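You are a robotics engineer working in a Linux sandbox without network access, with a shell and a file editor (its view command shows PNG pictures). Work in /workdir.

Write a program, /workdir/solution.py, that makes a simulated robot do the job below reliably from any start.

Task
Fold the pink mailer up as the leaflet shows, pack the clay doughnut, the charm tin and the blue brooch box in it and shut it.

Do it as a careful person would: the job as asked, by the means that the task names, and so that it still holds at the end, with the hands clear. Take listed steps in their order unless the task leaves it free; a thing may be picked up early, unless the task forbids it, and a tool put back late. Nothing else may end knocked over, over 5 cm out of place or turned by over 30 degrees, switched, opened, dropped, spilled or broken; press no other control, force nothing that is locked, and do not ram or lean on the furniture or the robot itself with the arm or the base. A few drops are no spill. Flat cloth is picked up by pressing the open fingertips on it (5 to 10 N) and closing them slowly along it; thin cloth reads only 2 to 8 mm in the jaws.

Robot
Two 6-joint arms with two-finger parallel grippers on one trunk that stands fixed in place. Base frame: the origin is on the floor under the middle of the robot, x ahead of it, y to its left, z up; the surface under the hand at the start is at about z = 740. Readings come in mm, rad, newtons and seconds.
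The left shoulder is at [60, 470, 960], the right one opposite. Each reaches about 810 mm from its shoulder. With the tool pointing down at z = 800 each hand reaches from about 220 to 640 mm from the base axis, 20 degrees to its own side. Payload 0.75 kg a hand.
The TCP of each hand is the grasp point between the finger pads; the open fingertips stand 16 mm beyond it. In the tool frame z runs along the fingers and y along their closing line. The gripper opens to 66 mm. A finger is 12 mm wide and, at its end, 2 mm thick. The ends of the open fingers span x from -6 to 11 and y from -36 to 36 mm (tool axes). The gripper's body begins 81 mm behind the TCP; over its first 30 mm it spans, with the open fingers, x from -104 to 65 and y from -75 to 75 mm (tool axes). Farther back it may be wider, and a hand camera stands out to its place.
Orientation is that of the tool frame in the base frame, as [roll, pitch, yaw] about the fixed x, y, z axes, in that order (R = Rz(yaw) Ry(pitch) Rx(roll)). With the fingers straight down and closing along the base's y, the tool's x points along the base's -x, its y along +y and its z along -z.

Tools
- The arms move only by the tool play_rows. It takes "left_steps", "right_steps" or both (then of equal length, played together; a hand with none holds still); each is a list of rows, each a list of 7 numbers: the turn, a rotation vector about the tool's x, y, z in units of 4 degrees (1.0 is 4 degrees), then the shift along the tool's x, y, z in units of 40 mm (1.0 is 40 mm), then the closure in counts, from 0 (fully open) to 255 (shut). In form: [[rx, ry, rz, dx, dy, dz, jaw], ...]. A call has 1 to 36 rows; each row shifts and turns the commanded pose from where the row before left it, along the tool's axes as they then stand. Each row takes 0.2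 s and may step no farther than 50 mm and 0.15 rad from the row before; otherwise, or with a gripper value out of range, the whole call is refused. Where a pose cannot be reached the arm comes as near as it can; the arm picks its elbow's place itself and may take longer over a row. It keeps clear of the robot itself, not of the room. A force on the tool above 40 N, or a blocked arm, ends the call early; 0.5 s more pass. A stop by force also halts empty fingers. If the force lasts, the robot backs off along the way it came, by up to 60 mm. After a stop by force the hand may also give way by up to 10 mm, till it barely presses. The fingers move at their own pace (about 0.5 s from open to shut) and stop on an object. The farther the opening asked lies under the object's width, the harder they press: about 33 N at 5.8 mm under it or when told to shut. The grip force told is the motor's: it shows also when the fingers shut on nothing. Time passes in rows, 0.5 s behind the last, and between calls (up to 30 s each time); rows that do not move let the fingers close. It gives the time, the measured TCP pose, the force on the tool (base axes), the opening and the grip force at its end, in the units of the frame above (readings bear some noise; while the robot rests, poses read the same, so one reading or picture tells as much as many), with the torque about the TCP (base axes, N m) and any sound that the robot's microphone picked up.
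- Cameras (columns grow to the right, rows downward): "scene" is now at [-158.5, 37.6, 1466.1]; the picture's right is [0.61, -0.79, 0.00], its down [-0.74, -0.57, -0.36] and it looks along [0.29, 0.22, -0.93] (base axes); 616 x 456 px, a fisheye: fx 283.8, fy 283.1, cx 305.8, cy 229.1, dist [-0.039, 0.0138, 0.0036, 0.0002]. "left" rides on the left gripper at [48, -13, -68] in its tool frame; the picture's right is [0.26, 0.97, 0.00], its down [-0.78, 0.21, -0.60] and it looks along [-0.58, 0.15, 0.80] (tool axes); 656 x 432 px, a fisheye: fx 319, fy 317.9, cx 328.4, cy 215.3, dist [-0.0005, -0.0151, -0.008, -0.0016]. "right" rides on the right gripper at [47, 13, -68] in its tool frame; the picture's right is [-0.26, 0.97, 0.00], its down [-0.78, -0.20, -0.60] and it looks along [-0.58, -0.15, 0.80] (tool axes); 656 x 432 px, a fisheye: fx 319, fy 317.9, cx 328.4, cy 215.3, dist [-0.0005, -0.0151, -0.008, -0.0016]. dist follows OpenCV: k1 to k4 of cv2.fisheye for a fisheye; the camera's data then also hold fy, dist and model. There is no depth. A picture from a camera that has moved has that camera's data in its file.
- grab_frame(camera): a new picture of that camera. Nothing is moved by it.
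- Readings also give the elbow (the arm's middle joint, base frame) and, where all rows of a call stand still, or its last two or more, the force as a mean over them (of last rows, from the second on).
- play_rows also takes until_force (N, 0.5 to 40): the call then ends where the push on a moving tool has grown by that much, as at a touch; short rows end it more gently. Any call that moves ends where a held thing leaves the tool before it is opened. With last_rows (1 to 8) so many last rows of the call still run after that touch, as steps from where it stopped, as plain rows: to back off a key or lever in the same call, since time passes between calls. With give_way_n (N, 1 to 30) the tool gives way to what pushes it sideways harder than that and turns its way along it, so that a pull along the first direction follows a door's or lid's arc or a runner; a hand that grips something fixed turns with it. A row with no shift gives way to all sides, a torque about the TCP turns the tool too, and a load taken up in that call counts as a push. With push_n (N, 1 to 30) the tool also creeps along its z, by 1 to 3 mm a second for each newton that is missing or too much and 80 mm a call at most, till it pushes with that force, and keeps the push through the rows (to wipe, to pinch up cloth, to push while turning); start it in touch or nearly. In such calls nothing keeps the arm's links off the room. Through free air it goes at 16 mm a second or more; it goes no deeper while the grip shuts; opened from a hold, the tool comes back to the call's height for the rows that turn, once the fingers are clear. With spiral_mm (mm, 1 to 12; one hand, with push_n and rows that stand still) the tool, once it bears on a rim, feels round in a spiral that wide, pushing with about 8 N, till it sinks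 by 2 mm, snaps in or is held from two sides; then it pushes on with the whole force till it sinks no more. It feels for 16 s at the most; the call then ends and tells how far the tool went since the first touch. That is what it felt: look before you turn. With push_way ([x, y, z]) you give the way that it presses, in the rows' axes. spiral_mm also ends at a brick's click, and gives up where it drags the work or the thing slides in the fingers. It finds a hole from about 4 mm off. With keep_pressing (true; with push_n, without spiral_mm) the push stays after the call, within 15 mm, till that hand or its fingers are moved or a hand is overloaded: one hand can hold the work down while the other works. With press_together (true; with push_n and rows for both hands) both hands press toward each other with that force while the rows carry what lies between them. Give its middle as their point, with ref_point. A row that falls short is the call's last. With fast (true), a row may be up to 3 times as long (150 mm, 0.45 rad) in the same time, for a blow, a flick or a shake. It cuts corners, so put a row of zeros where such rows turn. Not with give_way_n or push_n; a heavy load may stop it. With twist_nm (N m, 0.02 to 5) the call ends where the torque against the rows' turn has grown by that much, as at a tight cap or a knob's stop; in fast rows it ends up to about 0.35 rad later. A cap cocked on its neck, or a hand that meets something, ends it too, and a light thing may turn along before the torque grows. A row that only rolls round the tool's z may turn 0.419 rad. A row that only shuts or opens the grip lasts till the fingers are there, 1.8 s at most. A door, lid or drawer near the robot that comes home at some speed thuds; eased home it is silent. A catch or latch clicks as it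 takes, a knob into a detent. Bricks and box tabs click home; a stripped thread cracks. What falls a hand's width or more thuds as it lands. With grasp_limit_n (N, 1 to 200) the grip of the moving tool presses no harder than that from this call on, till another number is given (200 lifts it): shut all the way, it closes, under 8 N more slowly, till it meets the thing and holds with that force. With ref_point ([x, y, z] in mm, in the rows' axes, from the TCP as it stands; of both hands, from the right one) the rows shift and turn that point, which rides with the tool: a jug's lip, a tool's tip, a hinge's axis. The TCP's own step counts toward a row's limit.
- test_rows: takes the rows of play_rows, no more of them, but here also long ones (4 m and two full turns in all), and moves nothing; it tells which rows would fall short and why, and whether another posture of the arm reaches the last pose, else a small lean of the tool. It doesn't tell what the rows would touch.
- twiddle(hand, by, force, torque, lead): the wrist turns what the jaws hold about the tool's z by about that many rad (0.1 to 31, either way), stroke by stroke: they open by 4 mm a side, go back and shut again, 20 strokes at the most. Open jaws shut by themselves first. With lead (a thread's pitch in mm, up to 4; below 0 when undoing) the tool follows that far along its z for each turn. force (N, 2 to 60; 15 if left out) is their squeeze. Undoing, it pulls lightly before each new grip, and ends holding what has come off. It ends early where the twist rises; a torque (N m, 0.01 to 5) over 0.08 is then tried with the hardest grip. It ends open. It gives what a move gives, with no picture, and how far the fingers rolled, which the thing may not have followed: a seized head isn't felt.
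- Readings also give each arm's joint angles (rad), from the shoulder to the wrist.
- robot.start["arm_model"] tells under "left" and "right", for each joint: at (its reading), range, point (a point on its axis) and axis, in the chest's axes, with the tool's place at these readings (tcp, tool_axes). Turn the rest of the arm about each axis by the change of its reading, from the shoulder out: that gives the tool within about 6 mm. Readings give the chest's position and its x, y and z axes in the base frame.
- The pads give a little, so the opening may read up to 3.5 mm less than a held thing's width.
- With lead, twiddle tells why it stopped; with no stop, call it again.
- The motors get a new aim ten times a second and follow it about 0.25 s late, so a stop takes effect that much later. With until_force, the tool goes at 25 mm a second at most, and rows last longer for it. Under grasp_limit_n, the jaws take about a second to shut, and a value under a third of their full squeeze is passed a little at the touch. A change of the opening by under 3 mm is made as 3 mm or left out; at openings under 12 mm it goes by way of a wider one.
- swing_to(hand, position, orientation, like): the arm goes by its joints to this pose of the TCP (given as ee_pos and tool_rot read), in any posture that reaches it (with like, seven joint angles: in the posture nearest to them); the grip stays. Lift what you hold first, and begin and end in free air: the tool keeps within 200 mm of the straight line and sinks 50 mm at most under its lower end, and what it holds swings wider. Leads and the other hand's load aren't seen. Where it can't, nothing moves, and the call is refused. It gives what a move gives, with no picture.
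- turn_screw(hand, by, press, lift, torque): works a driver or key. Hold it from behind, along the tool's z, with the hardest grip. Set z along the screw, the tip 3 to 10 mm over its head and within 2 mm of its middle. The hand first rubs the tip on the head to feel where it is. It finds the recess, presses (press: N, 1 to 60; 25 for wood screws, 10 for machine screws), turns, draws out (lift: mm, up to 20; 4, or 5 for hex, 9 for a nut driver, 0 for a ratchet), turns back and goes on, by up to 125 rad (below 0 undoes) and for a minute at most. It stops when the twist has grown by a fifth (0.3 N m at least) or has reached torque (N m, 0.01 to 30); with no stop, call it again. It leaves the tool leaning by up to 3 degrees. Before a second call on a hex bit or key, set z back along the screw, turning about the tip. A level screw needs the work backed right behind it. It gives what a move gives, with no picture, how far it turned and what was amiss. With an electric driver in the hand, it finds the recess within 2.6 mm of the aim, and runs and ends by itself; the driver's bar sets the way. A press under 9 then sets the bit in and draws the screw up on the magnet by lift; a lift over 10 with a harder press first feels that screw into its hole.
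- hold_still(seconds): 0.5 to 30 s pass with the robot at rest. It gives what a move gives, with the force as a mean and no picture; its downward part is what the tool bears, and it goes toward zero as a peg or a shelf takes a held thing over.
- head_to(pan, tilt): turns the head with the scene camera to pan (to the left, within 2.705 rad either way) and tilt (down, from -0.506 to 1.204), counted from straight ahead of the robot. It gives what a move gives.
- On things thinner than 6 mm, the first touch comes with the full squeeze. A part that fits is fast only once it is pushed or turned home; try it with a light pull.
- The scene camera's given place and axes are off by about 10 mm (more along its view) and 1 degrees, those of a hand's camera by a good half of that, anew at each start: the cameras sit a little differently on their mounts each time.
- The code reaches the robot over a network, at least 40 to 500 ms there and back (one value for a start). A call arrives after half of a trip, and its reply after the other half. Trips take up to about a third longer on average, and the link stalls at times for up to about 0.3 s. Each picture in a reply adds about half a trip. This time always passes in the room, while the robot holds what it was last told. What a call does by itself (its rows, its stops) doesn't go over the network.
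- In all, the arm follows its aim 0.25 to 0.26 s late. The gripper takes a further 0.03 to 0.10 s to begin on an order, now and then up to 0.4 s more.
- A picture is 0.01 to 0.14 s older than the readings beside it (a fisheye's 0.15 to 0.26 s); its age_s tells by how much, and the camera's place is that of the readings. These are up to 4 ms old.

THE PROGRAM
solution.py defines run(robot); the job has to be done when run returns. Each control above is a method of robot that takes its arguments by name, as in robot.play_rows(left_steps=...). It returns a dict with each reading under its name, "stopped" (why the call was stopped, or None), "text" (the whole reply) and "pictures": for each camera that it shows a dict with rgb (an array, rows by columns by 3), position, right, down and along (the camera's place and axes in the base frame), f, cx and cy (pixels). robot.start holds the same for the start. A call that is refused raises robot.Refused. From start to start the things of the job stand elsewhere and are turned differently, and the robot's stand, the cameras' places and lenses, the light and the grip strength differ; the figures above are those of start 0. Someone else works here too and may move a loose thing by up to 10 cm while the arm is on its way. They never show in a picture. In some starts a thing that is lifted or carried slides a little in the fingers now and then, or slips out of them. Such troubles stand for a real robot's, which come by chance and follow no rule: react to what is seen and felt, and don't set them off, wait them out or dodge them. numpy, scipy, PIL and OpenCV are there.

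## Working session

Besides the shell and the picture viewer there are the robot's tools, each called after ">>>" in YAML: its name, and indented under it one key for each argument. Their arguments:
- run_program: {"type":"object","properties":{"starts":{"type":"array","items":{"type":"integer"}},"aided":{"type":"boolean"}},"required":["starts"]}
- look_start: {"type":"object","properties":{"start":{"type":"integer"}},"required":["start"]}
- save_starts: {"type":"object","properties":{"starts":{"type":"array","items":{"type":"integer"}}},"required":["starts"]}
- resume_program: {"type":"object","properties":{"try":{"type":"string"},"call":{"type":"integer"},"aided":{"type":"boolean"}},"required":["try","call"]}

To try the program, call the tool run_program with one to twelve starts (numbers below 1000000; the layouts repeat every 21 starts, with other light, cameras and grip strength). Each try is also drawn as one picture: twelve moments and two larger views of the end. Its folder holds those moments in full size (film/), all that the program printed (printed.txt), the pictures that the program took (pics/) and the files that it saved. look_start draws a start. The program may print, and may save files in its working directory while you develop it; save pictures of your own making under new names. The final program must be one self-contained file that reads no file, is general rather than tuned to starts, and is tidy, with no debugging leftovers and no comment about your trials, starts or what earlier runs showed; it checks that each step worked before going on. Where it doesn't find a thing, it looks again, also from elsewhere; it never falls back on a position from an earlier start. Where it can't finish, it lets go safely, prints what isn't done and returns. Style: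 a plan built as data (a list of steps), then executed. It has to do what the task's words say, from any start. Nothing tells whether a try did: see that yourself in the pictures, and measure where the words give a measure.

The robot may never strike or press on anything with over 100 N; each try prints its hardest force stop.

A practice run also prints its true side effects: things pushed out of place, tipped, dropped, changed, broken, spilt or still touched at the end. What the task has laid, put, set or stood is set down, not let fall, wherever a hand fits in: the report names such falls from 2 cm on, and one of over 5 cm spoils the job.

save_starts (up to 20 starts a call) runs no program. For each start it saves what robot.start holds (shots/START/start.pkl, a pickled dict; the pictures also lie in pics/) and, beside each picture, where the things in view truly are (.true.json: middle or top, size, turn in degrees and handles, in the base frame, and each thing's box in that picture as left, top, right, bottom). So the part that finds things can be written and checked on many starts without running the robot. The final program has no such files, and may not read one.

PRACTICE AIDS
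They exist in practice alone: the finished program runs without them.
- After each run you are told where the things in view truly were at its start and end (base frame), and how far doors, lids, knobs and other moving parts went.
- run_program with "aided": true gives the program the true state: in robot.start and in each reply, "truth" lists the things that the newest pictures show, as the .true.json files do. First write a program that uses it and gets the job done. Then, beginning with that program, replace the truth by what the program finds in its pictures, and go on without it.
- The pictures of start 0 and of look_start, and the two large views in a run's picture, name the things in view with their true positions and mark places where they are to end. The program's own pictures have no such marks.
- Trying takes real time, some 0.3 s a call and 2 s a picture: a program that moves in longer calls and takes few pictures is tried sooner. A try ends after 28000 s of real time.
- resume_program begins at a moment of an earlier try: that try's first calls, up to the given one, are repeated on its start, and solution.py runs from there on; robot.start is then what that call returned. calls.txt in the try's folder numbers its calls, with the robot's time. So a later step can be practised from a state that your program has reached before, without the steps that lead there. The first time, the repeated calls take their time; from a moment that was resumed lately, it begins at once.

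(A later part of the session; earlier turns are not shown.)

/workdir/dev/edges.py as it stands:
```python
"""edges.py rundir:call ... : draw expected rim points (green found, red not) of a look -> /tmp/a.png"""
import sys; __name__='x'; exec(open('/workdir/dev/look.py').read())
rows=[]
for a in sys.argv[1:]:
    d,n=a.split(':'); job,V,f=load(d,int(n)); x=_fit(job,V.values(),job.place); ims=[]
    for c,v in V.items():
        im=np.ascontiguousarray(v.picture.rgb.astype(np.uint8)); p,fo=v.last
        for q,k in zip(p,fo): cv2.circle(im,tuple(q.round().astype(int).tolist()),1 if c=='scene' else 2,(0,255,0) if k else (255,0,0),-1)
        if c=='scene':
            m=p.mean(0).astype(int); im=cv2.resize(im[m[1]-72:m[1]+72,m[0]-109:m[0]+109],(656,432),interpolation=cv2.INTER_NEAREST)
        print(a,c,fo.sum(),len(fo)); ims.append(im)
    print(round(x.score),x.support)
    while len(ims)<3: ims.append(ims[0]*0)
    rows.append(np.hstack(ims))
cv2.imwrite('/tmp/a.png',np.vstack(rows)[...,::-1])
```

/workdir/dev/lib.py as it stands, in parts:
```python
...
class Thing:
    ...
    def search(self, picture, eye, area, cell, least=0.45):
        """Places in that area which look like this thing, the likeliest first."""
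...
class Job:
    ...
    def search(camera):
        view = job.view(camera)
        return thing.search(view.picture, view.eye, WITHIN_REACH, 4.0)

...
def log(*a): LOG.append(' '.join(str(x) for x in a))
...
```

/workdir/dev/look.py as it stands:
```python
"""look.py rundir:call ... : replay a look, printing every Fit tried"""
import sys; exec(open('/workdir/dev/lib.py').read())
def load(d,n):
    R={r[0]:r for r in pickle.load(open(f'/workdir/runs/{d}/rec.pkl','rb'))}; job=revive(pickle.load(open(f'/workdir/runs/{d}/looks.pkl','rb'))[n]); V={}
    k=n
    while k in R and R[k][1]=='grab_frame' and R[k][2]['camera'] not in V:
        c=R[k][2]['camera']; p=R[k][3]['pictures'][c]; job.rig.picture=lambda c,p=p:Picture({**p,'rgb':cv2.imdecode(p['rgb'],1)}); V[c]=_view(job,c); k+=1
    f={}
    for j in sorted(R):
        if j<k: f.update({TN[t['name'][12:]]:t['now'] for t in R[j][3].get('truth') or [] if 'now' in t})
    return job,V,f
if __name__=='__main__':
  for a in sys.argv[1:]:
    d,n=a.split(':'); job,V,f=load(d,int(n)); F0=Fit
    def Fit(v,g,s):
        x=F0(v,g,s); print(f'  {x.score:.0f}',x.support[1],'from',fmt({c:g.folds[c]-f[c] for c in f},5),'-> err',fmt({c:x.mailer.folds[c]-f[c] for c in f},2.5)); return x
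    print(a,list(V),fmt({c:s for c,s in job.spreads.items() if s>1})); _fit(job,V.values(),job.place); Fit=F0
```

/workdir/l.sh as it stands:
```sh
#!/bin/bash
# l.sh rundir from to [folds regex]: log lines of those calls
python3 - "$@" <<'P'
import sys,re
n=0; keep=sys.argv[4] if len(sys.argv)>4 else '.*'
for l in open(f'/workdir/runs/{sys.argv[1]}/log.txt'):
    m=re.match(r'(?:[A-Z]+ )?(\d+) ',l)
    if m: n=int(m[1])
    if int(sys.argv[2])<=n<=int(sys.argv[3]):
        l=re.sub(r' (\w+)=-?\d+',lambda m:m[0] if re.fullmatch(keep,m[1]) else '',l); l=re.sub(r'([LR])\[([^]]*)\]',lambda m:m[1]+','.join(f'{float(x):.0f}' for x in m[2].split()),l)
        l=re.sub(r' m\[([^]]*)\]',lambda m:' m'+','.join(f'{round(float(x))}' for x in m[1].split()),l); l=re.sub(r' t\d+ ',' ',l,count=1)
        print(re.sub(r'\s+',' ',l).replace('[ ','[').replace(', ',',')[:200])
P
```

```bash
cd /workdir; grep -m2 "roll_over:2[15]" runs/051_start38/log.txt; cat dev/dbg.py
```

```text
293 t543 roll_over:21 L[-1.  84.  16.4] m[-1.  -0.4  1.4] F[ 2 -5 -3] w8.3 M[366, -11, 741]a0 front=90 Lfe=90 Lbe=90 Lo=90 Lt=72 Li=108 Rfe=92 Rbe=92 Rw=1 Ro=1  
295 t546 roll_over:25 L[-1.  84.5 12.2] m[-1.   0.2 -0.8] F[ 1 -2  9] w9.2 M[367, -11, 741]a0 front=90 Lfe=90 Lbe=90 Lo=90 Lt=82 Li=98 Rfe=92 Rbe=92 Rw=1 Ro=1 click, click 
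# ---- development harness
import sys, pickle, time, base64, zlib, traceback
np.set_printoptions(precision=1, suppress=True, linewidth=220)
LOG=[]; REC=[]
def log(*a): LOG.append(' '.join(str(x) for x in a))
TN={'front wall':'front','back wall':'back','lid':'lid','tuck flap':'tuck'}
for _h in ('left','right'):
    for _a,_b in (('front ear','front ear'),('back ear','back ear'),('lid wing','wing'),('outer wall','outer'),('wall top','top'),('inner wall','inner')): TN[_h+' '+_a]=_h+' '+_b
def short(n): return n.replace('left ','L').replace('right ','R').replace('front ear','fe').replace('back ear','be').replace('outer','o').replace('inner','i').replace('top','t').replace('wing','w')
def fmt(f,lim=0.6): return ' '.join(f'{short(k)}={f[k]:.0f}' for k in CREASES if k in f and abs(f[k])>lim)
class Spy:
    def __init__(s,robot): s.r=robot; s.start=robot.start; s.Refused=robot.Refused; s.n=0; s.job=None; s.folds={}; s.now={}; s.things={}; s.t=0; s.see(robot.start)
    def see(s,rep):
        s.now={}
        if 'left_ee_pos' in rep: s.last=rep
        for t in rep.get('truth') or []:
            if 'now' in t: s.now[TN[t['name'][12:]]]=t['now']
            else: s.things[t['name']]=t
        s.folds.update(s.now)
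    def state(s):
        m=s.things.get('pink mailer')
        return (f"M{[int(v) for v in m['centre']]}a{m['yaw']+90:.0f}"+(f"t{m['tilt']}" if m['tilt'] else '')+' '+fmt(s.now)) if m else ''
    def __getattr__(s,name):
        def call(**kw):
            rep=getattr(s.r,name)(**kw); s.n+=1; s.see(rep); s.t=rep.get('t',s.t); s.name=name; s.kw=kw; s.rep=rep
            REC.append((s.n,name,kw,rep)); return rep
        return call
_take=Rig.take
def take2(self,reply):
    s=self.robot
    try: _take(self,reply)
    except Trouble as e: log('STOP',s.n,e); raise
    o=f'{s.n} t{s.t:.0f} {where()}'; B=inverse(s.job.place) if s.job is not None and s.job.place is not None else np.eye(4)
    for h,a in self.arms.items():
        if h+'_steps' in s.kw: o+=f" {h[0].upper()}{(B@a.tip)[:3,3]} m{a.miss} F{a.force.round().astype(int)} w{a.opening:.1f}"
        if s.job is not None and s.job.hands[h].taken_at is not None:
            o+=''.join(f" HELD{carry(inverse(a.tip),np.array(t['centre']))}".replace('[','(').replace(']',')') for t in reply.get('truth') or [] if 'mailer' not in t['name'] and np.linalg.norm(a.tip[:3,3]-t['centre'])<30)
    log(o,s.state(),reply.get('heard') or '',reply['stopped'] or ''); return reply
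Rig.take=take2
def where():
    f=sys._getframe(1)
    while f and (f.f_code.co_name in ("take2","take","play",'move','go','work','fly','rest','settle','look','look2','fold','<lambda>','carry_through','together','swing','view','picture','require','init2','search2')): f=f.f_back
    return f'{f.f_code.co_name}:{f.f_lineno-f.f_code.co_firstlineno}'
def init2(self,*a): Exception.__init__(self,*a); log('TROUBLE',JOB[0].rig.robot.n,where(),*a,'|',JOB[0].rig.robot.state())
Trouble.__init__=init2
JOB=[]
_look=Job.look; _fit=Job.fit
def fit2(self,*a): f=_fit(self,*a); FITS.append(f); return f
Job.fit=fit2; FITS=[]
def look2(self,*cams,**k):
    FITS.clear(); s=self.rig.robot; n0=s.n; LOOKS[n0+1]=dump(self,True)
    try: _look(self,*cams,**k)
    finally:
        P,f=true_state(s.rep,s.folds); F=max(FITS[1:] or FITS,key=lambda f:f.score); e=inverse(P)@F.mailer.place if P is not None else np.full((4,4),np.nan)
        log(f'LOOK {n0+1} {where()}',''.join(c[0] for c in cams),*[f'{x.support[0]:.0f}/{x.support[1]}~{x.doubt[:2].max():.1f}' for x in FITS],'err',np.r_[e[:2,3],heading(e)],fmt({c:F.mailer.folds[c]-s.now[c] for c in s.now},5))
Job.look=look2; LOOKS={}
_view=Job.view
def view2(self,c): v=_view(self,c); REC[-1][2]['eye']=v.eye; return v
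Job.view=view2
_search=Thing.search
def search2(self,picture,eye,area,cell,*a):
    F=_search(self,picture,eye,area,cell,*a)
    if JOB:
        s=JOB[0].rig.robot; t=s.things.get(self.name)
        if t: log(f'FIND {s.n} {where()} {self.name[:7]} c{cell} true',t['centre'],t['yaw'],t['tilt'],*[f"{f[:2,3]-t['centre'][:2]} {(heading(f)-t['yaw']+90)%180-90:.0f} {sc:.2f};" for f,sc in zip(F[:2],self.scores)])
    return F
Thing.search=search2
def dump(job,light=False):
    d={k:v for k,v in job.__dict__.items() if k not in ('rig','hands','survey')}
    return pickle.dumps(plain(dict(job=d,arms=job.rig.arms,holding={h:x.holding for h,x in job.hands.items()},survey=None if light or job.survey is None else {k:v for k,v in job.survey.__dict__.items() if k!='arms'})))
def plain(o):
    if isinstance(o,dict): return {k:plain(v) for k,v in o.items() if k!='rgb'}
    if type(o) in (list,tuple): return type(o)(plain(v) for v in o)
    if type(o).__name__ in ('Arm','Aim','Picture'): return {'__cls':type(o).__name__,**plain(o.__dict__)}
    return o
def unplain(o):
    if isinstance(o,dict):
        d={k:unplain(v) for k,v in o.items() if k!='__cls'}
        if '__cls' not in o: return d
        x=object.__new__(globals()[o['__cls']]); x.__dict__.update(d); return x
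    if type(o) in (list,tuple): return type(o)(unplain(v) for v in o)
    return o
def revive(b,robot=None):
    d=unplain(pickle.loads(b)); keep=Arm.__init__; Arm.__init__=lambda self,h,s:self.__dict__.update(d['arms'][h].__dict__)
    job=Job(robot or type('R',(),{'start':None})); Arm.__init__=keep; job.__dict__.update(d['job'])
    for h,x in d['holding'].items(): job.hands[h].holding=x
    if d['survey']: job.survey=object.__new__(Survey); job.survey.__dict__.update(d['survey'],arms=job.rig.arms)
    return job
MARKS={}
def key(rep): return tuple(np.round([*rep['left_ee_pos'],*rep['right_ee_pos']]))
_carry_out=carry_out
class Enough(Exception): pass
def carry_out(job,action,*a):
    i=next((i for i,p in enumerate(FULL) if p[1:]==(action,*a)),None); s=job.rig.robot
    if i is not None:
        MARKS[i]=(s.n,dump(job),key(s.last),dict(s.folds),i); log(f'== {i} {FULL[i][0]} (call {s.n}, t{s.t:.0f})',s.state())
        if i>=UNTIL: raise Enough
    return _carry_out(job,action,*a)
_run=run; FULL=list(PLAN)
def run(robot):
    spy=Spy(robot); t0=time.time(); keep=Job
    if STATE:
        spy.n,b,_,f,i=min(pickle.loads(zlib.decompress(base64.b64decode(STATE))),key=lambda m:np.abs(np.subtract(m[2],key(robot.start))).sum())
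        job=revive(b,spy); spy.folds={**f,**spy.folds}; PLAN[:]=FULL[i:]
    else: job=Job(spy)
    spy.job=job; JOB[:]=[job]; globals()['Job']=type('J',(),{'__new__':lambda *a:job,'recover':keep.recover}); globals()['print']=lambda *a:log('PRINT',*a)
    try: _run(spy)
    except Enough: pass
    except Exception: log('ERROR',traceback.format_exc())
    log('END',f't{spy.t:.0f}',spy.state(),*[f"{n[:7]}{[int(v) for v in carry(inverse(job.place),t['centre'])]}t{t['tilt']}" for n,t in spy.things.items() if 'mailer' not in n and job.place is not None],'real',round(time.time()-t0),'cpu',round(time.process_time()))
    open('log.txt','w').write('\n'.join(LOG)+'\n'); pickle.dump(MARKS,open('marks.pkl','wb')); pickle.dump(LOOKS,open('looks.pkl','wb'))
    for n,name,kw,rep in REC:
        for p in rep.get('pictures',{}).values(): p['rgb']=cv2.imencode('.jpg',np.asarray(p['rgb']),[cv2.IMWRITE_JPEG_QUALITY,96,cv2.IMWRITE_JPEG_SAMPLING_FACTOR,cv2.IMWRITE_JPEG_SAMPLING_FACTOR_444])[1]
    pickle.dump(REC,open('rec.pkl','wb'))
CEN={'floor':(0,0),'front':(-83,0),'back':(83,0),'lid':(164.5,0),'tuck':(242.3,0)}
for _h,_s in SIDE.items():
    for _n,(_x,_y) in {'wing':(165.6,96.3),'back ear':(81.7,109.6),'front ear':(-81.7,109.6),'outer':(0,115),'top':(0,144.8),'inner':(0,174.2)}.items(): CEN[_h+' '+_n]=(_x,_s*_y)
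def true_state(rep,folds=None):
    T={('floor' if t['name']=='pink mailer' else TN.get(t['name'][12:])):t for t in rep.get('truth') or [] if t['name'].startswith('pink')}; T.pop(None,None)
    f=dict(folds or {}); f.update({n:t['now'] for n,t in T.items() if 'now' in t}); F=panel_frames(f)
    ok=lambda n: n=='floor' or (n in T and ok(PANELS[n][0]))
    N=[n for n in T if ok(n)]
    if len(N)<3: return None,f
    a=np.array([carry(F[n],(*CEN[n],1.5))[:2] for n in N]); b=np.array([T[n]['centre'][:2] for n in N])
    ac,bc=a-a.mean(0),b-b.mean(0); t=np.arctan2((ac[:,0]*bc[:,1]-ac[:,1]*bc[:,0]).sum(),(ac*bc).sum())
    return on_table(*(b.mean(0)-turn(Z*t)[:2,:2]@a.mean(0)),np.degrees(t)),f
```

```bash
cd /workdir; cat > dev/rolls.py <<'P'
"""rolls.py dirs: one line for each roll_over"""
import sys,re,os
for d in sys.argv[1:]:
    out=[]; b=os.path.basename(d); last=None
    for l in open(d+'/log.txt'):
        m=re.match(r'(\d+) t\d+ (roll_over|lock_side):(\d+) ',l)
        if not m: continue
        h=re.search(r' ([LR])\[([^]]*)\]',l)
        if not h: continue
        s=h[1]; p=[round(float(x)) for x in h[2].split()]
        f=dict(re.findall(r' (\w+)=(-?\d+)',l)); w=float(re.search(r' w(\S+)',l)[1]); M=re.search(r'M\[[^]]*\]a-?\d+(t\d+)?',l)
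        t=f"{f.get(s+'t','')}/{f.get(s+'i','')}"+('C'*l.count('click'))+(M[1] or '')
        if m[2]=='roll_over' and w<16:
            if last!='p': out.append(f"\n{b[:3]}_{b[9:]} {m[1]} {s} x{p[0]} y{abs(p[1])} w{w} f{f.get('front','')} b{f.get('back','')} o{f.get(s+'o','')} |")
            out.append(f"z{p[2]} {t}"); last='p'
        elif last=='p': out.append(f"| o{f.get(s+'o','')} {t}"); last='r'
        elif 'click' in l: out.append('press '+t)
    print(' '.join(out),end='')
print()
P
python3 dev/rolls.py runs/04[89]_* runs/050_* runs/051_*
```

```text
048_0 328 L x0 y83 w8.1 f86 b o90 | z14 70/110 z14 70/110 z10 75/105 z5 76/104 z5 77/103 | o90 77/102 press 94/86CC 
048_0 375 R x2 y84 w8.1 f88 b o90 | z14 72/108 z15 72/108t1 z9 81/100CC z6 81/100 z6 81/100 | o90 80/99
049_22 296 L x-1 y80 w8.2 f90 b o90 | z17 70/110 z17 70/110 z14 78/102 z6 80/100CC z5 80/100 | o90 80/99 
049_22 352 R x0 y85 w8.2 f90 b o90 | z15 71/109 z15 71/109 z8 80/100CC z6 80/100 z6 80/100 | o90 80/99
049_24 283 L x-2 y80 w8.8 f86 b o90 | z16 69/111t1 z16 69/111t1 z13 69/111 z10 71/109 z6 73/107 | o90 72/107 press 80/99CC 
049_24 340 R x1 y84 w8.0 f88 b o90 | z17 72/108 z17 72/108 z13 81/100CC z6 81/100 z5 81/100 | o90 81/98
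049_26 286 L x-3 y78 w8.2 f87 b o90 | z16 68/112t1 z16 68/112t1 z13 68/112 z6 70/110 z5 71/109 | o54 40/66t2
049_27 351 L x2 y84 w8.5 f b87 o90 | z17 71/109 z18 71/109 z17 78/103 z16 81/99CC z5 82/98 | o90 82/97 
049_27 408 L x-23 y86 w8.5 f88 b o90 | z25 94/86t2 z25 94/86t2 z16 73/107t2 z16 73/107t2 z8 77/104 z6 81/100CC z6 81/100 | o90 81/98
049_41 312 L x-2 y83 w8.4 f87 b o90 | z16 70/110 z16 70/110 z8 81/100CC z5 81/100 z5 81/100 | o90 81/98 
049_41 370 R x0 y84 w8.1 f88 b o90 | z15 72/108t1 z16 72/108t1 z12 78/102 z6 81/100CC z6 81/100 | o90 81/98
050_30 347 L x-1 y80 w8.5 f91 b o90 | z16 73/107 z17 73/107 z11 82/99CC z6 82/99 z6 82/99 | o90 82/97t1 
050_30 415 R x1 y83 w8.5 f90 b o90 | z17 71/109 z17 71/109 z12 81/100CC z6 81/100 z5 81/100 | o90 81/98
050_31 342 L x0 y81 w8.2 f89 b o90 | z16 70/110t1 z16 70/110t1 z13 80/100CC z6 80/100 z6 80/100 | o90 80/99 
050_31 400 R x-2 y84 w8.2 f89 b o90 | z14 69/111 z15 69/111 z9 81/100CC z5 81/99 z5 81/99 | o90 81/98
050_32 402 L x1 y85 w8.3 f89 b o90 | z16 70/110 z16 70/110 z15 71/109 z15 72/108 z14 80/100CC | o90 80/99 
050_32 468 R x2 y86 w8.2 f89 b o90 | z15 72/108 z15 72/108 z8 80/100CC z6 80/100 z6 80/100 | o90 80/99
050_33 305 L x1 y85 w8.3 f89 b o90 | z17 70/110 z17 70/110 z17 71/109 z16 77/103 z16 80/100CC | o90 80/99 
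050_33 339 L x-1 y83 w8.2 f92 b o90 | z13 80/100 z14 80/100 z13 80/100 z6 81/100 z6 81/100 | o90 81/99
050_35 320 L x0 y84 w8.3 f88 b o90 | z15 69/111 z15 69/111 z15 71/109 z13 81/99CC z12 81/99 | o90 82/98 
050_35 378 R x2 y84 w8.3 f88 b o90 | z15 73/107 z15 73/107 z8 80/100CC z6 80/100 z6 80/100 | o90 81/98
050_36 303 L x-2 y79 w8.3 f90 b o90 | z17 70/110 z18 70/110 z16 75/105 z9 81/99CC z6 81/99 | o90 81/98 
050_36 361 R x2 y83 w8.3 f90 b o90 | z15 71/109 z15 71/109 z12 80/100CC z6 81/100 z6 81/100 | o90 80/99
050_37 308 L x-1 y81 w8.2 f89 b o90 | z16 69/111 z17 69/111t1 z13 80/100CC z6 81/100 z5 81/100 | o90 80/99 
050_37 343 L x-2 y82 w8.4 f92 b o90 | z14 80/100 z14 80/100 z13 80/100 z6 80/100 z6 80/100 | o90 80/99
051_38 293 L x-1 y84 w8.3 f90 b o90 | z16 72/108 z17 72/108 z12 82/98CC z5 82/98 z5 82/98 | o90 82/97 
051_38 349 R x1 y85 w8.3 f89 b o90 | z16 71/110 z16 71/109 z11 81/100CC z6 81/100 z6 81/100 | o90 81/98
051_39 310 L x0 y84 w8.4 f88 b o90 | z16 73/107 z16 73/107 z16 73/107 z15 75/106 z15 80/100CC | o90 81/98 
051_39 366 R x1 y84 w8.4 f88 b o90 | z17 72/108 z17 72/108 z16 72/108 z16 74/106 z16 80/100CC | o90 81/98
051_42 307 L x-1 y79 w8.2 f90 b o90 | z16 73/107t1 z16 73/107t1 z12 80/100CC z5 80/100 z5 80/100 | o90 81/98 
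051_42 365 R x1 y84 w8.2 f90 b o90 | z15 69/111 z15 69/111 z9 80/100CC z6 80/100 z6 80/100 | o90 80/99
051_44 308 L x-1 y85 w8.3 f88 b o90 | z16 70/110 z16 70/110 z16 71/109 z15 74/106 z15 80/100CC | o90 80/99 
051_44 404 R x0 y84 w8.3 f89 b o90 | z15 69/111 z15 69/111 z11 81/100CC z6 81/99 z6 81/99 | o90 81/98
051_45 296 L x-1 y80 w8.2 f90 b o90 | z17 69/111 z18 69/111t1 z11 79/101 z6 80/100 z6 80/100CC | o90 80/99 
051_45 353 R x1 y86 w8.2 f90 b o90 | z14 72/108 z15 72/108 z8 80/100CC z6 80/100 z6 80/100 | o90 80/99
051_47 312 L x1 y81 w8.4 f92 b o90 | z17 68/112t1 z18 68/112t1 z14 68/112 z6 68/112 z5 68/112 | o58 40/68t4
051_48 326 L x-1 y80 w8.4 f b88 o90 | z15 75/105 z15 75/105 z13 81/100CC z5 81/100 z5 81/100 | o90 81/98 
051_48 383 R x2 y86 w8.4 f89 b o90 | z15 71/109 z15 71/109 z12 82/99CC z6 82/98 z6 82/98 | o90 82/98
```

```bash
cd /workdir; for d in runs/04[89]_* runs/050_* runs/051_*; do grep "span_ears:9" $d/log.txt | head -4 | python3 -c "
import sys,re
o=[]
for l in sys.stdin:
    f=dict(re.findall(r' (\w+)=(-?\d+)',l)); p=re.search(r' [LR]\[([^]]*)\]',l)[1].split()
    o.append('z%.0f w%s %s/%s'%(float(p[2]),re.search(r' w(\S+)',l)[1],f.get('front'),f.get('back')))
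if o: print('$d'[5:].replace('start',''),' | '.join(o))"; done
```

```text
049_41 z67 w44.0 75/73
050_35 z67 w43.9 75/74
050_36 z70 w44.2 76/73
050_37 z69 w44.1 89/88 | z67 w44.1 91/88 | z67 w43.7 91/88
051_38 z52 w43.2 76/75 | z50 w32.7 79/76 | z46 w21.4 83/81 | z41 w10.1 89/87
051_39 z51 w43.2 75/73 | z49 w32.8 77/74 | z45 w21.6 82/79 | z41 w9.6 88/85
051_42 z52 w43.4 76/74 | z50 w32.9 78/76 | z46 w21.6 83/81 | z41 w9.4 89/88
051_44 z51 w43.4 75/73 | z49 w33.0 77/74 | z46 w21.6 82/79 | z40 w9.1 88/85
051_45 z52 w43.2 76/73 | z50 w32.6 78/75 | z45 w21.0 84/80 | z41 w9.8 89/85
051_47 z51 w43.1 76/73 | z48 w32.1 80/77 | z44 w20.9 86/83 | z39 w9.2 92/90
051_48 z52 w43.2 76/73 | z50 w32.5 78/76 | z46 w20.9 83/82 | z41 w9.3 89/89
```

```bash
cd /workdir; cat build.py; awk '/^def turn_tuck/,0' src/g_fold.py
```

```text
"""build.py final | build.py [until] [rundir:step ...] [patch.py]: dev solution = src/*.py + harness (optionally resuming at steps)."""
import sys,glob,pickle,base64,zlib
s=''.join(open(f).read() for f in sorted(glob.glob('/workdir/src/*.py'))); M=[]; until=99; patch=''
if sys.argv[1:]==['final']:
    s=''.join(l for l in s.splitlines(True) if not l.strip().startswith(('self.support =','self.last =','self.scores =')))
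    open('/workdir/solution.py','w').write(s); sys.exit()
for a in sys.argv[1:]:
    if ':' in a: d,i=a.split(':'); M.append(pickle.load(open(f'/workdir/runs/{d}/marks.pkl','rb'))[int(i)]); print(d,'resume at call',M[-1][0])
    elif a.endswith('.py'): patch+=open(a).read()
    else: until=int(a)
st=base64.b64encode(zlib.compress(pickle.dumps(M))).decode() if M else None
lib=s+patch+open('/workdir/dev/dbg.py').read()
open('/workdir/dev/lib.py','w').write(lib+'STATE=None; UNTIL=99\n')
open('/workdir/solution.py','w').write(lib+f'STATE={st!r}; UNTIL={until}\n')
compile(open('/workdir/solution.py').read(),'s','exec')
def turn_tuck(job):
    hand = job.hands["left"]
    if job.fold("tuck") > 50:
        return

    def grip(angle, opening=0, radius=22, down=0):
        point = LID_HINGE + (-radius * sin(angle), 0.47 * (radius - 22), LID_LENGTH + radius * cos(angle))
        return hand.at(point, (25, -90, -90, -angle), opening, -down * Z)

    shift(hand.other, WING_PLACES["left"])
    let_go(hand.other)
    start = max(job.folds["tuck"], 0)
    hand.fly(hand.at((60, 120, 240), (20, -100, -100), 40), grip(start, 40, 62))
    job.look("left", "right")
    hand.go(grip(start, 40, 60), grip(start, 40), speed=80)
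    hand.settle()
    hand.work(*[grip(start)] * 4, grip(start, down=8))
    hand.expect(["tuck"], 58, 30, 0)
    hand.work(*[grip(angle, down=8) for angle in np.linspace(start, 100, 15)[1:]])
    job.rig.rest(10)
    hand.work(grip(88, down=5), grip(75, down=3), grip(61))
    hand.work(grip(61, 30), grip(61, 30), grip(61, 30, 75), speed=80)
    hand.go(hand.at((-20, 170, 210), (25, -90, -90, -30)))
    hand.stand_by()
    job.look("left", "right")
    require(job.fold("tuck") > 50, "the tuck flap has not turned")


def on_tuck(hand, lid, tuck, pitch, opening, push=0, up=0):
    """The front finger on the tuck flap, pushing along the lid so that the flap bends and the lid does not."""
    point = carry(panel_frames({"back": 90, "lid": lid, "tuck": tuck})["tuck"], (TUCK + 31 - tuck / 25, 0, 0))
    along = np.array([-sin(lid), 0, cos(lid)])
    return hand.at(point + (2.5 + up) * along, (32, -90, -90, pitch - lid), opening, -push * (along + X / 7), -1)


def astride_tuck(hand, lid, tuck, down=0, spare=0, back=0):
    """The jaws round the outside of the corner between the lid and the tuck flap."""
    half, slope = tuck / 2, lid + tuck / 2
    corner = LID_HINGE + LID_LENGTH * np.array([-sin(lid), 0, cos(lid)])
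    point = corner - (26 * sin(half) - 1.5 * cos(half) - 1 - back) * np.array([cos(slope), 0, sin(slope)])
    axes = np.interp(lid, (10, 50), (32, 20)), -90, -90, 90 - slope
    return hand.at(point, axes, 54 * cos(half) + 5.5 * sin(half) + spare, -down * Z)


def pinch_tuck(job):
    """Pinch the tuck flap past square; gives by how much the jaws then stand wider than reckoned."""
    hand, lid, tuck = job.hands["left"], job.folds["lid"], job.folds["tuck"]
    hand.go(on_tuck(hand, lid, tuck, -15, 56, up=40) if lid < 15 else astride_tuck(hand, lid, tuck, 0, 8, 55))
    job.look("left", "right")
    lid, tuck = job.folds["lid"] + job.folds["back"] - 90, job.folds["tuck"]
    require(tuck > 35, "the tuck flap has been bent open")
    bowed = min(lid + 7, 60)
    if lid < 15:
        hand.go(on_tuck(hand, lid, tuck, 22, 56, up=12))
        hand.settle(1.5)
        hand.work(on_tuck(hand, lid, tuck, 24, 56, 1), on_tuck(hand, lid + 4, tuck + 8, 28, 56, 3),
                  on_tuck(hand, lid + 6, 80, 34, 56, 6), on_tuck(hand, lid + 6, 95, 39, 54, 7),
                  on_tuck(hand, lid + 6, 95, 40, 46, 7), speed=30)
    else:
        hand.go(astride_tuck(hand, lid, tuck, 0, 6, 14), speed=80)
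        hand.settle(1.5)
        hand.work(astride_tuck(hand, lid, tuck, 0, 4),
                  *[astride_tuck(hand, bowed, angle, 2) for angle in np.linspace(tuck, 95, 4)], speed=30)
    for spare in (3.5, 0, -3.5, -7):
        hand.work(*[astride_tuck(hand, bowed, 110, 4 * cos(lid), spare)] * 2, speed=30)
        hand.expect(["lid", "tuck"], (bowed, 110), (lid, tuck))
        job.look("left", "right")
        require(job.fold("tuck") > 85, "the fingers have slipped off the tuck flap")
        if job.fold("tuck") > 108:
            return spare
    raise Trouble("the tuck flap does not bend past square")


def tuck_in(job):
    """Carry the pinched tuck flap down behind the front wall, easing the mailer away from the robot on the way."""
    hand, spare = job.hands["left"], pinch_tuck(job)
    angles = np.arange(74, min(job.folds["lid"], 60) + 3, -6)[::-1]
    step, arc = X * max(WING_PLACES["left"][0, 3] - job.place[0, 3], 0) / len(angles), []
    for angle in angles:
        job.place = pose(step) @ job.place
        arc.append(astride_tuck(hand, angle, 110, np.interp(angle, (10, 55), (5, 3)), spare))
    hand.expect(["lid", "tuck"], (75, 100), (75, 68), (45, 70), (15, 70))
    hand.work(*arc)


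def shut_lid(job):
    hand = job.hands["left"]

    def on_lid(lid, opening=OPEN, pitch=10, down=0, up=2):
        point = LID_HINGE + 83 * np.array([-sin(lid), 0, cos(lid)]) + up * np.array([cos(lid), 0, sin(lid)])
        return hand.at(point, (20, -90, -90, pitch), opening, -down * Z, 1)

    def tucked():
        return job.fold("lid") > 66 and job.fold("lid") + job.fold("tuck") > 160

    hand.other.stand_by()
    hand.fly(hand.at((0, 150, 240), (25, -90, -90, -15), 56))
    if tucked():
        hand.go(on_lid(job.folds["lid"], up=20))
    else:
        tuck_in(job)
        pinched = hand.arm.aim.opening
        hand.work(*[on_lid(75, min(pinched + 3.5 * n, OPEN), 7 * n - 39, 3) for n in range(1, 8)], speed=30)
        job.look(*CAMERAS)
        require(tucked(), "the tuck flap has not gone in behind the front wall")
    hand.expect(["lid", "tuck"], (91, 89), (55, 60))
    for lid, down in ((82, 5), (87, 7), (90, 8), (91, 11)):
        hand.work(on_lid(lid, hand.arm.aim.opening, down=down), speed=30)
        require(hand.arm.miss[2] < 6, "something keeps the lid from going down")
    job.rig.rest(8)
    hand.work(hand.here(up=80), speed=60)
    hand.stand_by()
    job.rig.rest(3)
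    job.look(*CAMERAS)
    require(job.fold("lid") > 82 and tucked(), "the lid does not stay shut")
```

```bash
cd /workdir; ./l.sh 051_start45 505 562 'lid|tuck' | grep -v "send\|recover\|withdraw" | cut -c1-130; for s in 38 39 42 44 48; do grep "tuck_in" runs/051_start$s/log.txt | head -9 | python3 -c "
import sys,re
print($s,*['w%.0f %s/%s'%(float(re.search(r' w(\S+)',l)[1]),*[dict(re.findall(r' (\w+)=(-?\d+)',l)).get(k) for k in ('lid','tuck')]) for l in sys.stdin if ' w' in l],sep=' | ')"; done
```

```text
506 bring:8 L-19,31,37 m0,0,1 F[-4 5 2] w35.2 HELD(-1.7 5. -3.2) M[368,45,741]a1 lid=1 
507 set_down:1 L-18,32,19 m1,1,-1 F[1 0 2] w35.2 HELD(-2.3 4.7 -2.9) M[368,45,741]a1 lid=1 
508 set_down:3 L-18,32,10 m1,1,0 F[-2 2 6] w35.2 HELD(-2. 4.9 -3.5) M[368,45,741]a1 lid=1 
509 set_down:6 L-19,33,7 m0,2,-3 F[2 -1 1] w44.2 M[368,45,741]a1 lid=1 
510 put_in:4 L-20,31,84 m1,0,0 F[4 -6 -4] w44.2 M[368,45,741]a1 lid=1 tuck=58 
511 look_inside:3 L-62,-1,92 m0,-1,0 F[-2 6 1] w44.2 M[368,45,741]a1 lid=1 tuck=58 
FIND 512 look_inside:6 clay do c2.0 true [395.0,45.0,752.0] -166.0 0 [2.4 4.7] -14 0.83; 
FIND 512 look_inside:6 charm t c2.0 true [348.0,14.0,753.0] 146.0 0 [1.4 3.7] 34 0.89; 
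FIND 512 look_inside:6 blue br c2.0 true [348.0,76.0,753.0] 2.0 0 [5.4 7.7] -2 0.88; 
513 pack:24 L-45,191,99 m0,1,-1 F[2 -5 -4] w44.2 M[368,45,741]a1 lid=1 tuck=58 
== 26 shut the lid (call 513,t1003) M[368,45,741]a1 lid=1 tuck=58 
514 stand_by:2 R-29,-214,141 m1,1,1 F[-3 -3 1] w65.8 M[368,45,741]a1 lid=1 
515 shut_lid:11 L-0,152,240 m0,2,0 F[3 -2 -2] w56.2 M[368,45,741]a1 lid=1 tuck=58 
516 pinch_tuck:3 L60,-1,229 m0,-1,-2 F[-5 5 -2] w56.2 M[368,45,741]a1 lid=1 tuck=58 
LOOK 517 pinch_tuck:4 lr 454/515~1.0 err [1.6 6.6 0. ] 
519 pinch_tuck:9 L58,0,185 m1,0,0 F[-7 4 0] w56.2 M[368,45,741]a1 lid=1 tuck=58 
520 pinch_tuck:11 L34,1,145 m-2,1,-4 F[6 -5 2] w46.1 M[368,45,741]a1 lid=8 tuck=101 
521 pinch_tuck:20 L31,0,146 m-2,0,1 F[8 -4 3] w39.4 M[368,45,741]a1 lid=9 tuck=106 
LOOK 522 pinch_tuck:22 lr 555/628~0.9 err [1.5 6.4 0.2] 
524 pinch_tuck:20 L30,0,146 m-2,0,0 F[1 0 2] w35.8 M[368,45,741]a1 lid=8 tuck=109 
LOOK 525 pinch_tuck:22 lr 541/617~0.9 err [1.7 6.3 0.3] 
527 tuck_in:9 L-34,-3,82 m3,-3,12 F[-3 5 20] w37.4 M[373,46,741]a1 lid=64 tuck=105 
528 shut_lid:17 L-50,2,80 m3,2,-3 F[-5 5 2] w60.6 M[371,47,741]a1 lid=77 tuck=64 
LOOK 529 shut_lid:18 lrs 793/872~1.0 err [1.7 6.4 0.4] 
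TROUBLE 531 shut_lid:19 the tuck flap has not gone in behind the front wall | M[370,47,741]a1 lid=77 tuck=64 
541 review:5 L-37,217,189 m0,0,-1 F[-5 2 0] w65.6 R-47,-203,188 m-1,0,-2 F[-4 -5 -1] w65.8 M[364,51,741]a2 lid=44 tuck=63 
LOOK 542 review:7 lrs 1027/1335~1.0 err [1.3 5. 0.5] lid=30 
545 stand_by:2 R-30,-215,141 m0,0,1 F[0 1 3] w65.8 M[364,51,741]a2 lid=44 tuck=63 
546 shut_lid:11 L-1,150,240 m-1,0,0 F[2 0 -3] w55.7 M[364,51,741]a2 lid=44 tuck=63 
547 pinch_tuck:3 L-61,1,126 m0,1,0 F[-2 4 2] w55.7 M[364,51,741]a2 lid=44 tuck=63 
LOOK 548 pinch_tuck:4 lr 328/638~1.1 637/916~1.2 637/917~1.2 err [10.5 7.4 -0.5] lid=34 
551 pinch_tuck:15 L-54,-1,79 m-2,-1,-1 F[-1 0 4] w55.5 M[403,51,741]a-1 lid=70 tuck=64 
552 pinch_tuck:16 L-53,-0,79 m-1,0,0 F[-2 2 2] w55.5 M[404,51,741]a-1 lid=69 tuck=64 
553 pinch_tuck:16 L-52,-1,80 m-1,-1,0 F[-2 4 2] w55.5 M[405,51,741]a-1 lid=69 tuck=63 
554 pinch_tuck:17 L-35,2,90 m-2,2,-3 F[4 -7 -2] w40.3 M[421,51,741]a-2 lid=60 tuck=64 
555 pinch_tuck:20 L-30,2,90 m0,2,-1 F[4 -6 -2] w40.3 M[425,52,741]a-3 lid=58 tuck=64 
TROUBLE 558 pinch_tuck:22 the mailer has been moved | M[425,52,741]a-3 lid=58 tuck=64 
LOOK 556 pinch_tuck:22 lr 191/799~1.7 966/1060~0.9 965/1061~0.9 err [0.9 7.1 0.6] 
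38 | w36 75/102
39 | w34 74/108
42 | w36 74/104
44 | w38 74/101
48 | w36 74/102
```

```bash
cd /workdir; ./l.sh 051_start45 527 528 'front|back|lid|tuck|Lw|Rw'; ./l.sh 051_start44 575 640 'lid|tuck' | grep "LOOK\|TROUB" | cut -c1-130; python3 dev/look.py 051_start44:577 | cut -c1-150;  python3 dev/edges.py 051_start44:577 051_start45:529
```

```text
527 tuck_in:9 L-34,-3,82 m3,-3,12 F[-3 5 20] w37.4 M[373,46,741]a1 front=92 back=92 lid=64 tuck=105 Lw=93 Rw=94 
528 shut_lid:17 L-50,2,80 m3,2,-3 F[-5 5 2] w60.6 M[371,47,741]a1 front=89 back=92 lid=77 tuck=64 Lw=93 Rw=94 
LOOK 577 shut_lid:18 lrs 877/978~1.0 err [-1.9 4.8 0.5] tuck=-30 
TROUBLE 579 shut_lid:19 the tuck flap has not gone in behind the front wall | M[367,47,741]a1 lid=77 tuck=100 
LOOK 590 review:7 lrs 1204/1347~1.0 err [-0.7 2.7 0.6] tuck=-28 
LOOK 596 pinch_tuck:4 lr 598/635~1.0 err [0.2 4.2 0.3] tuck=-12 
LOOK 602 pinch_tuck:22 lr 592/619~0.9 err [-0.1 4.4 0.3] tuck=-6 
LOOK 605 pinch_tuck:22 lr 590/617~0.9 err [-0.3 4.5 0.3] tuck=-6 
LOOK 608 pinch_tuck:22 lr 593/618~0.9 err [-0.5 4.4 0.4] tuck=-6 
LOOK 611 pinch_tuck:22 lr 589/615~0.9 err [-0.5 4.3 0.3] tuck=-6 
TROUBLE 612 pinch_tuck:26 the tuck flap does not bend past square | M[367,47,741]a1 lid=77 tuck=100 
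LOOK 623 review:7 lrs 1337/1499~1.0 err [-0.3 2.6 0.6] 
LOOK 637 shut_lid:28 lrs 1197/1278~0.9 err [-1. 3.3 0.4] 
LOOK 640 shut_lid:29 lrs 1206/1303~0.9 err [-0.8 3. 0.4] 
051_start44:577 ['left', 'right', 'scene'] lid=12 tuck=12 Lw=5 Rw=5
  249 938 from  -> err Lt=-5 Li=3 Ri=3
  258 974 from tuck=-32 -> err tuck=-30 Lt=-5 Li=3 Ri=3
  260 973 from lid=-32 tuck=-30 -> err tuck=-30 Lt=-5 Li=3 Ri=3
  177 1070 from lid=-62 tuck=-30 -> err lid=-41 tuck=-33 Lt=-5 Li=3 Ri=3
051_start44:577 left 84 134
051_start44:577 right 306 408
051_start44:577 scene 511 528
258 (np.float64(861.9100866090863), 974)
051_start45:529 left 1 73
051_start45:529 right 298 429
051_start45:529 scene 458 469
243 (np.float64(783.5275852734844), 872)
```

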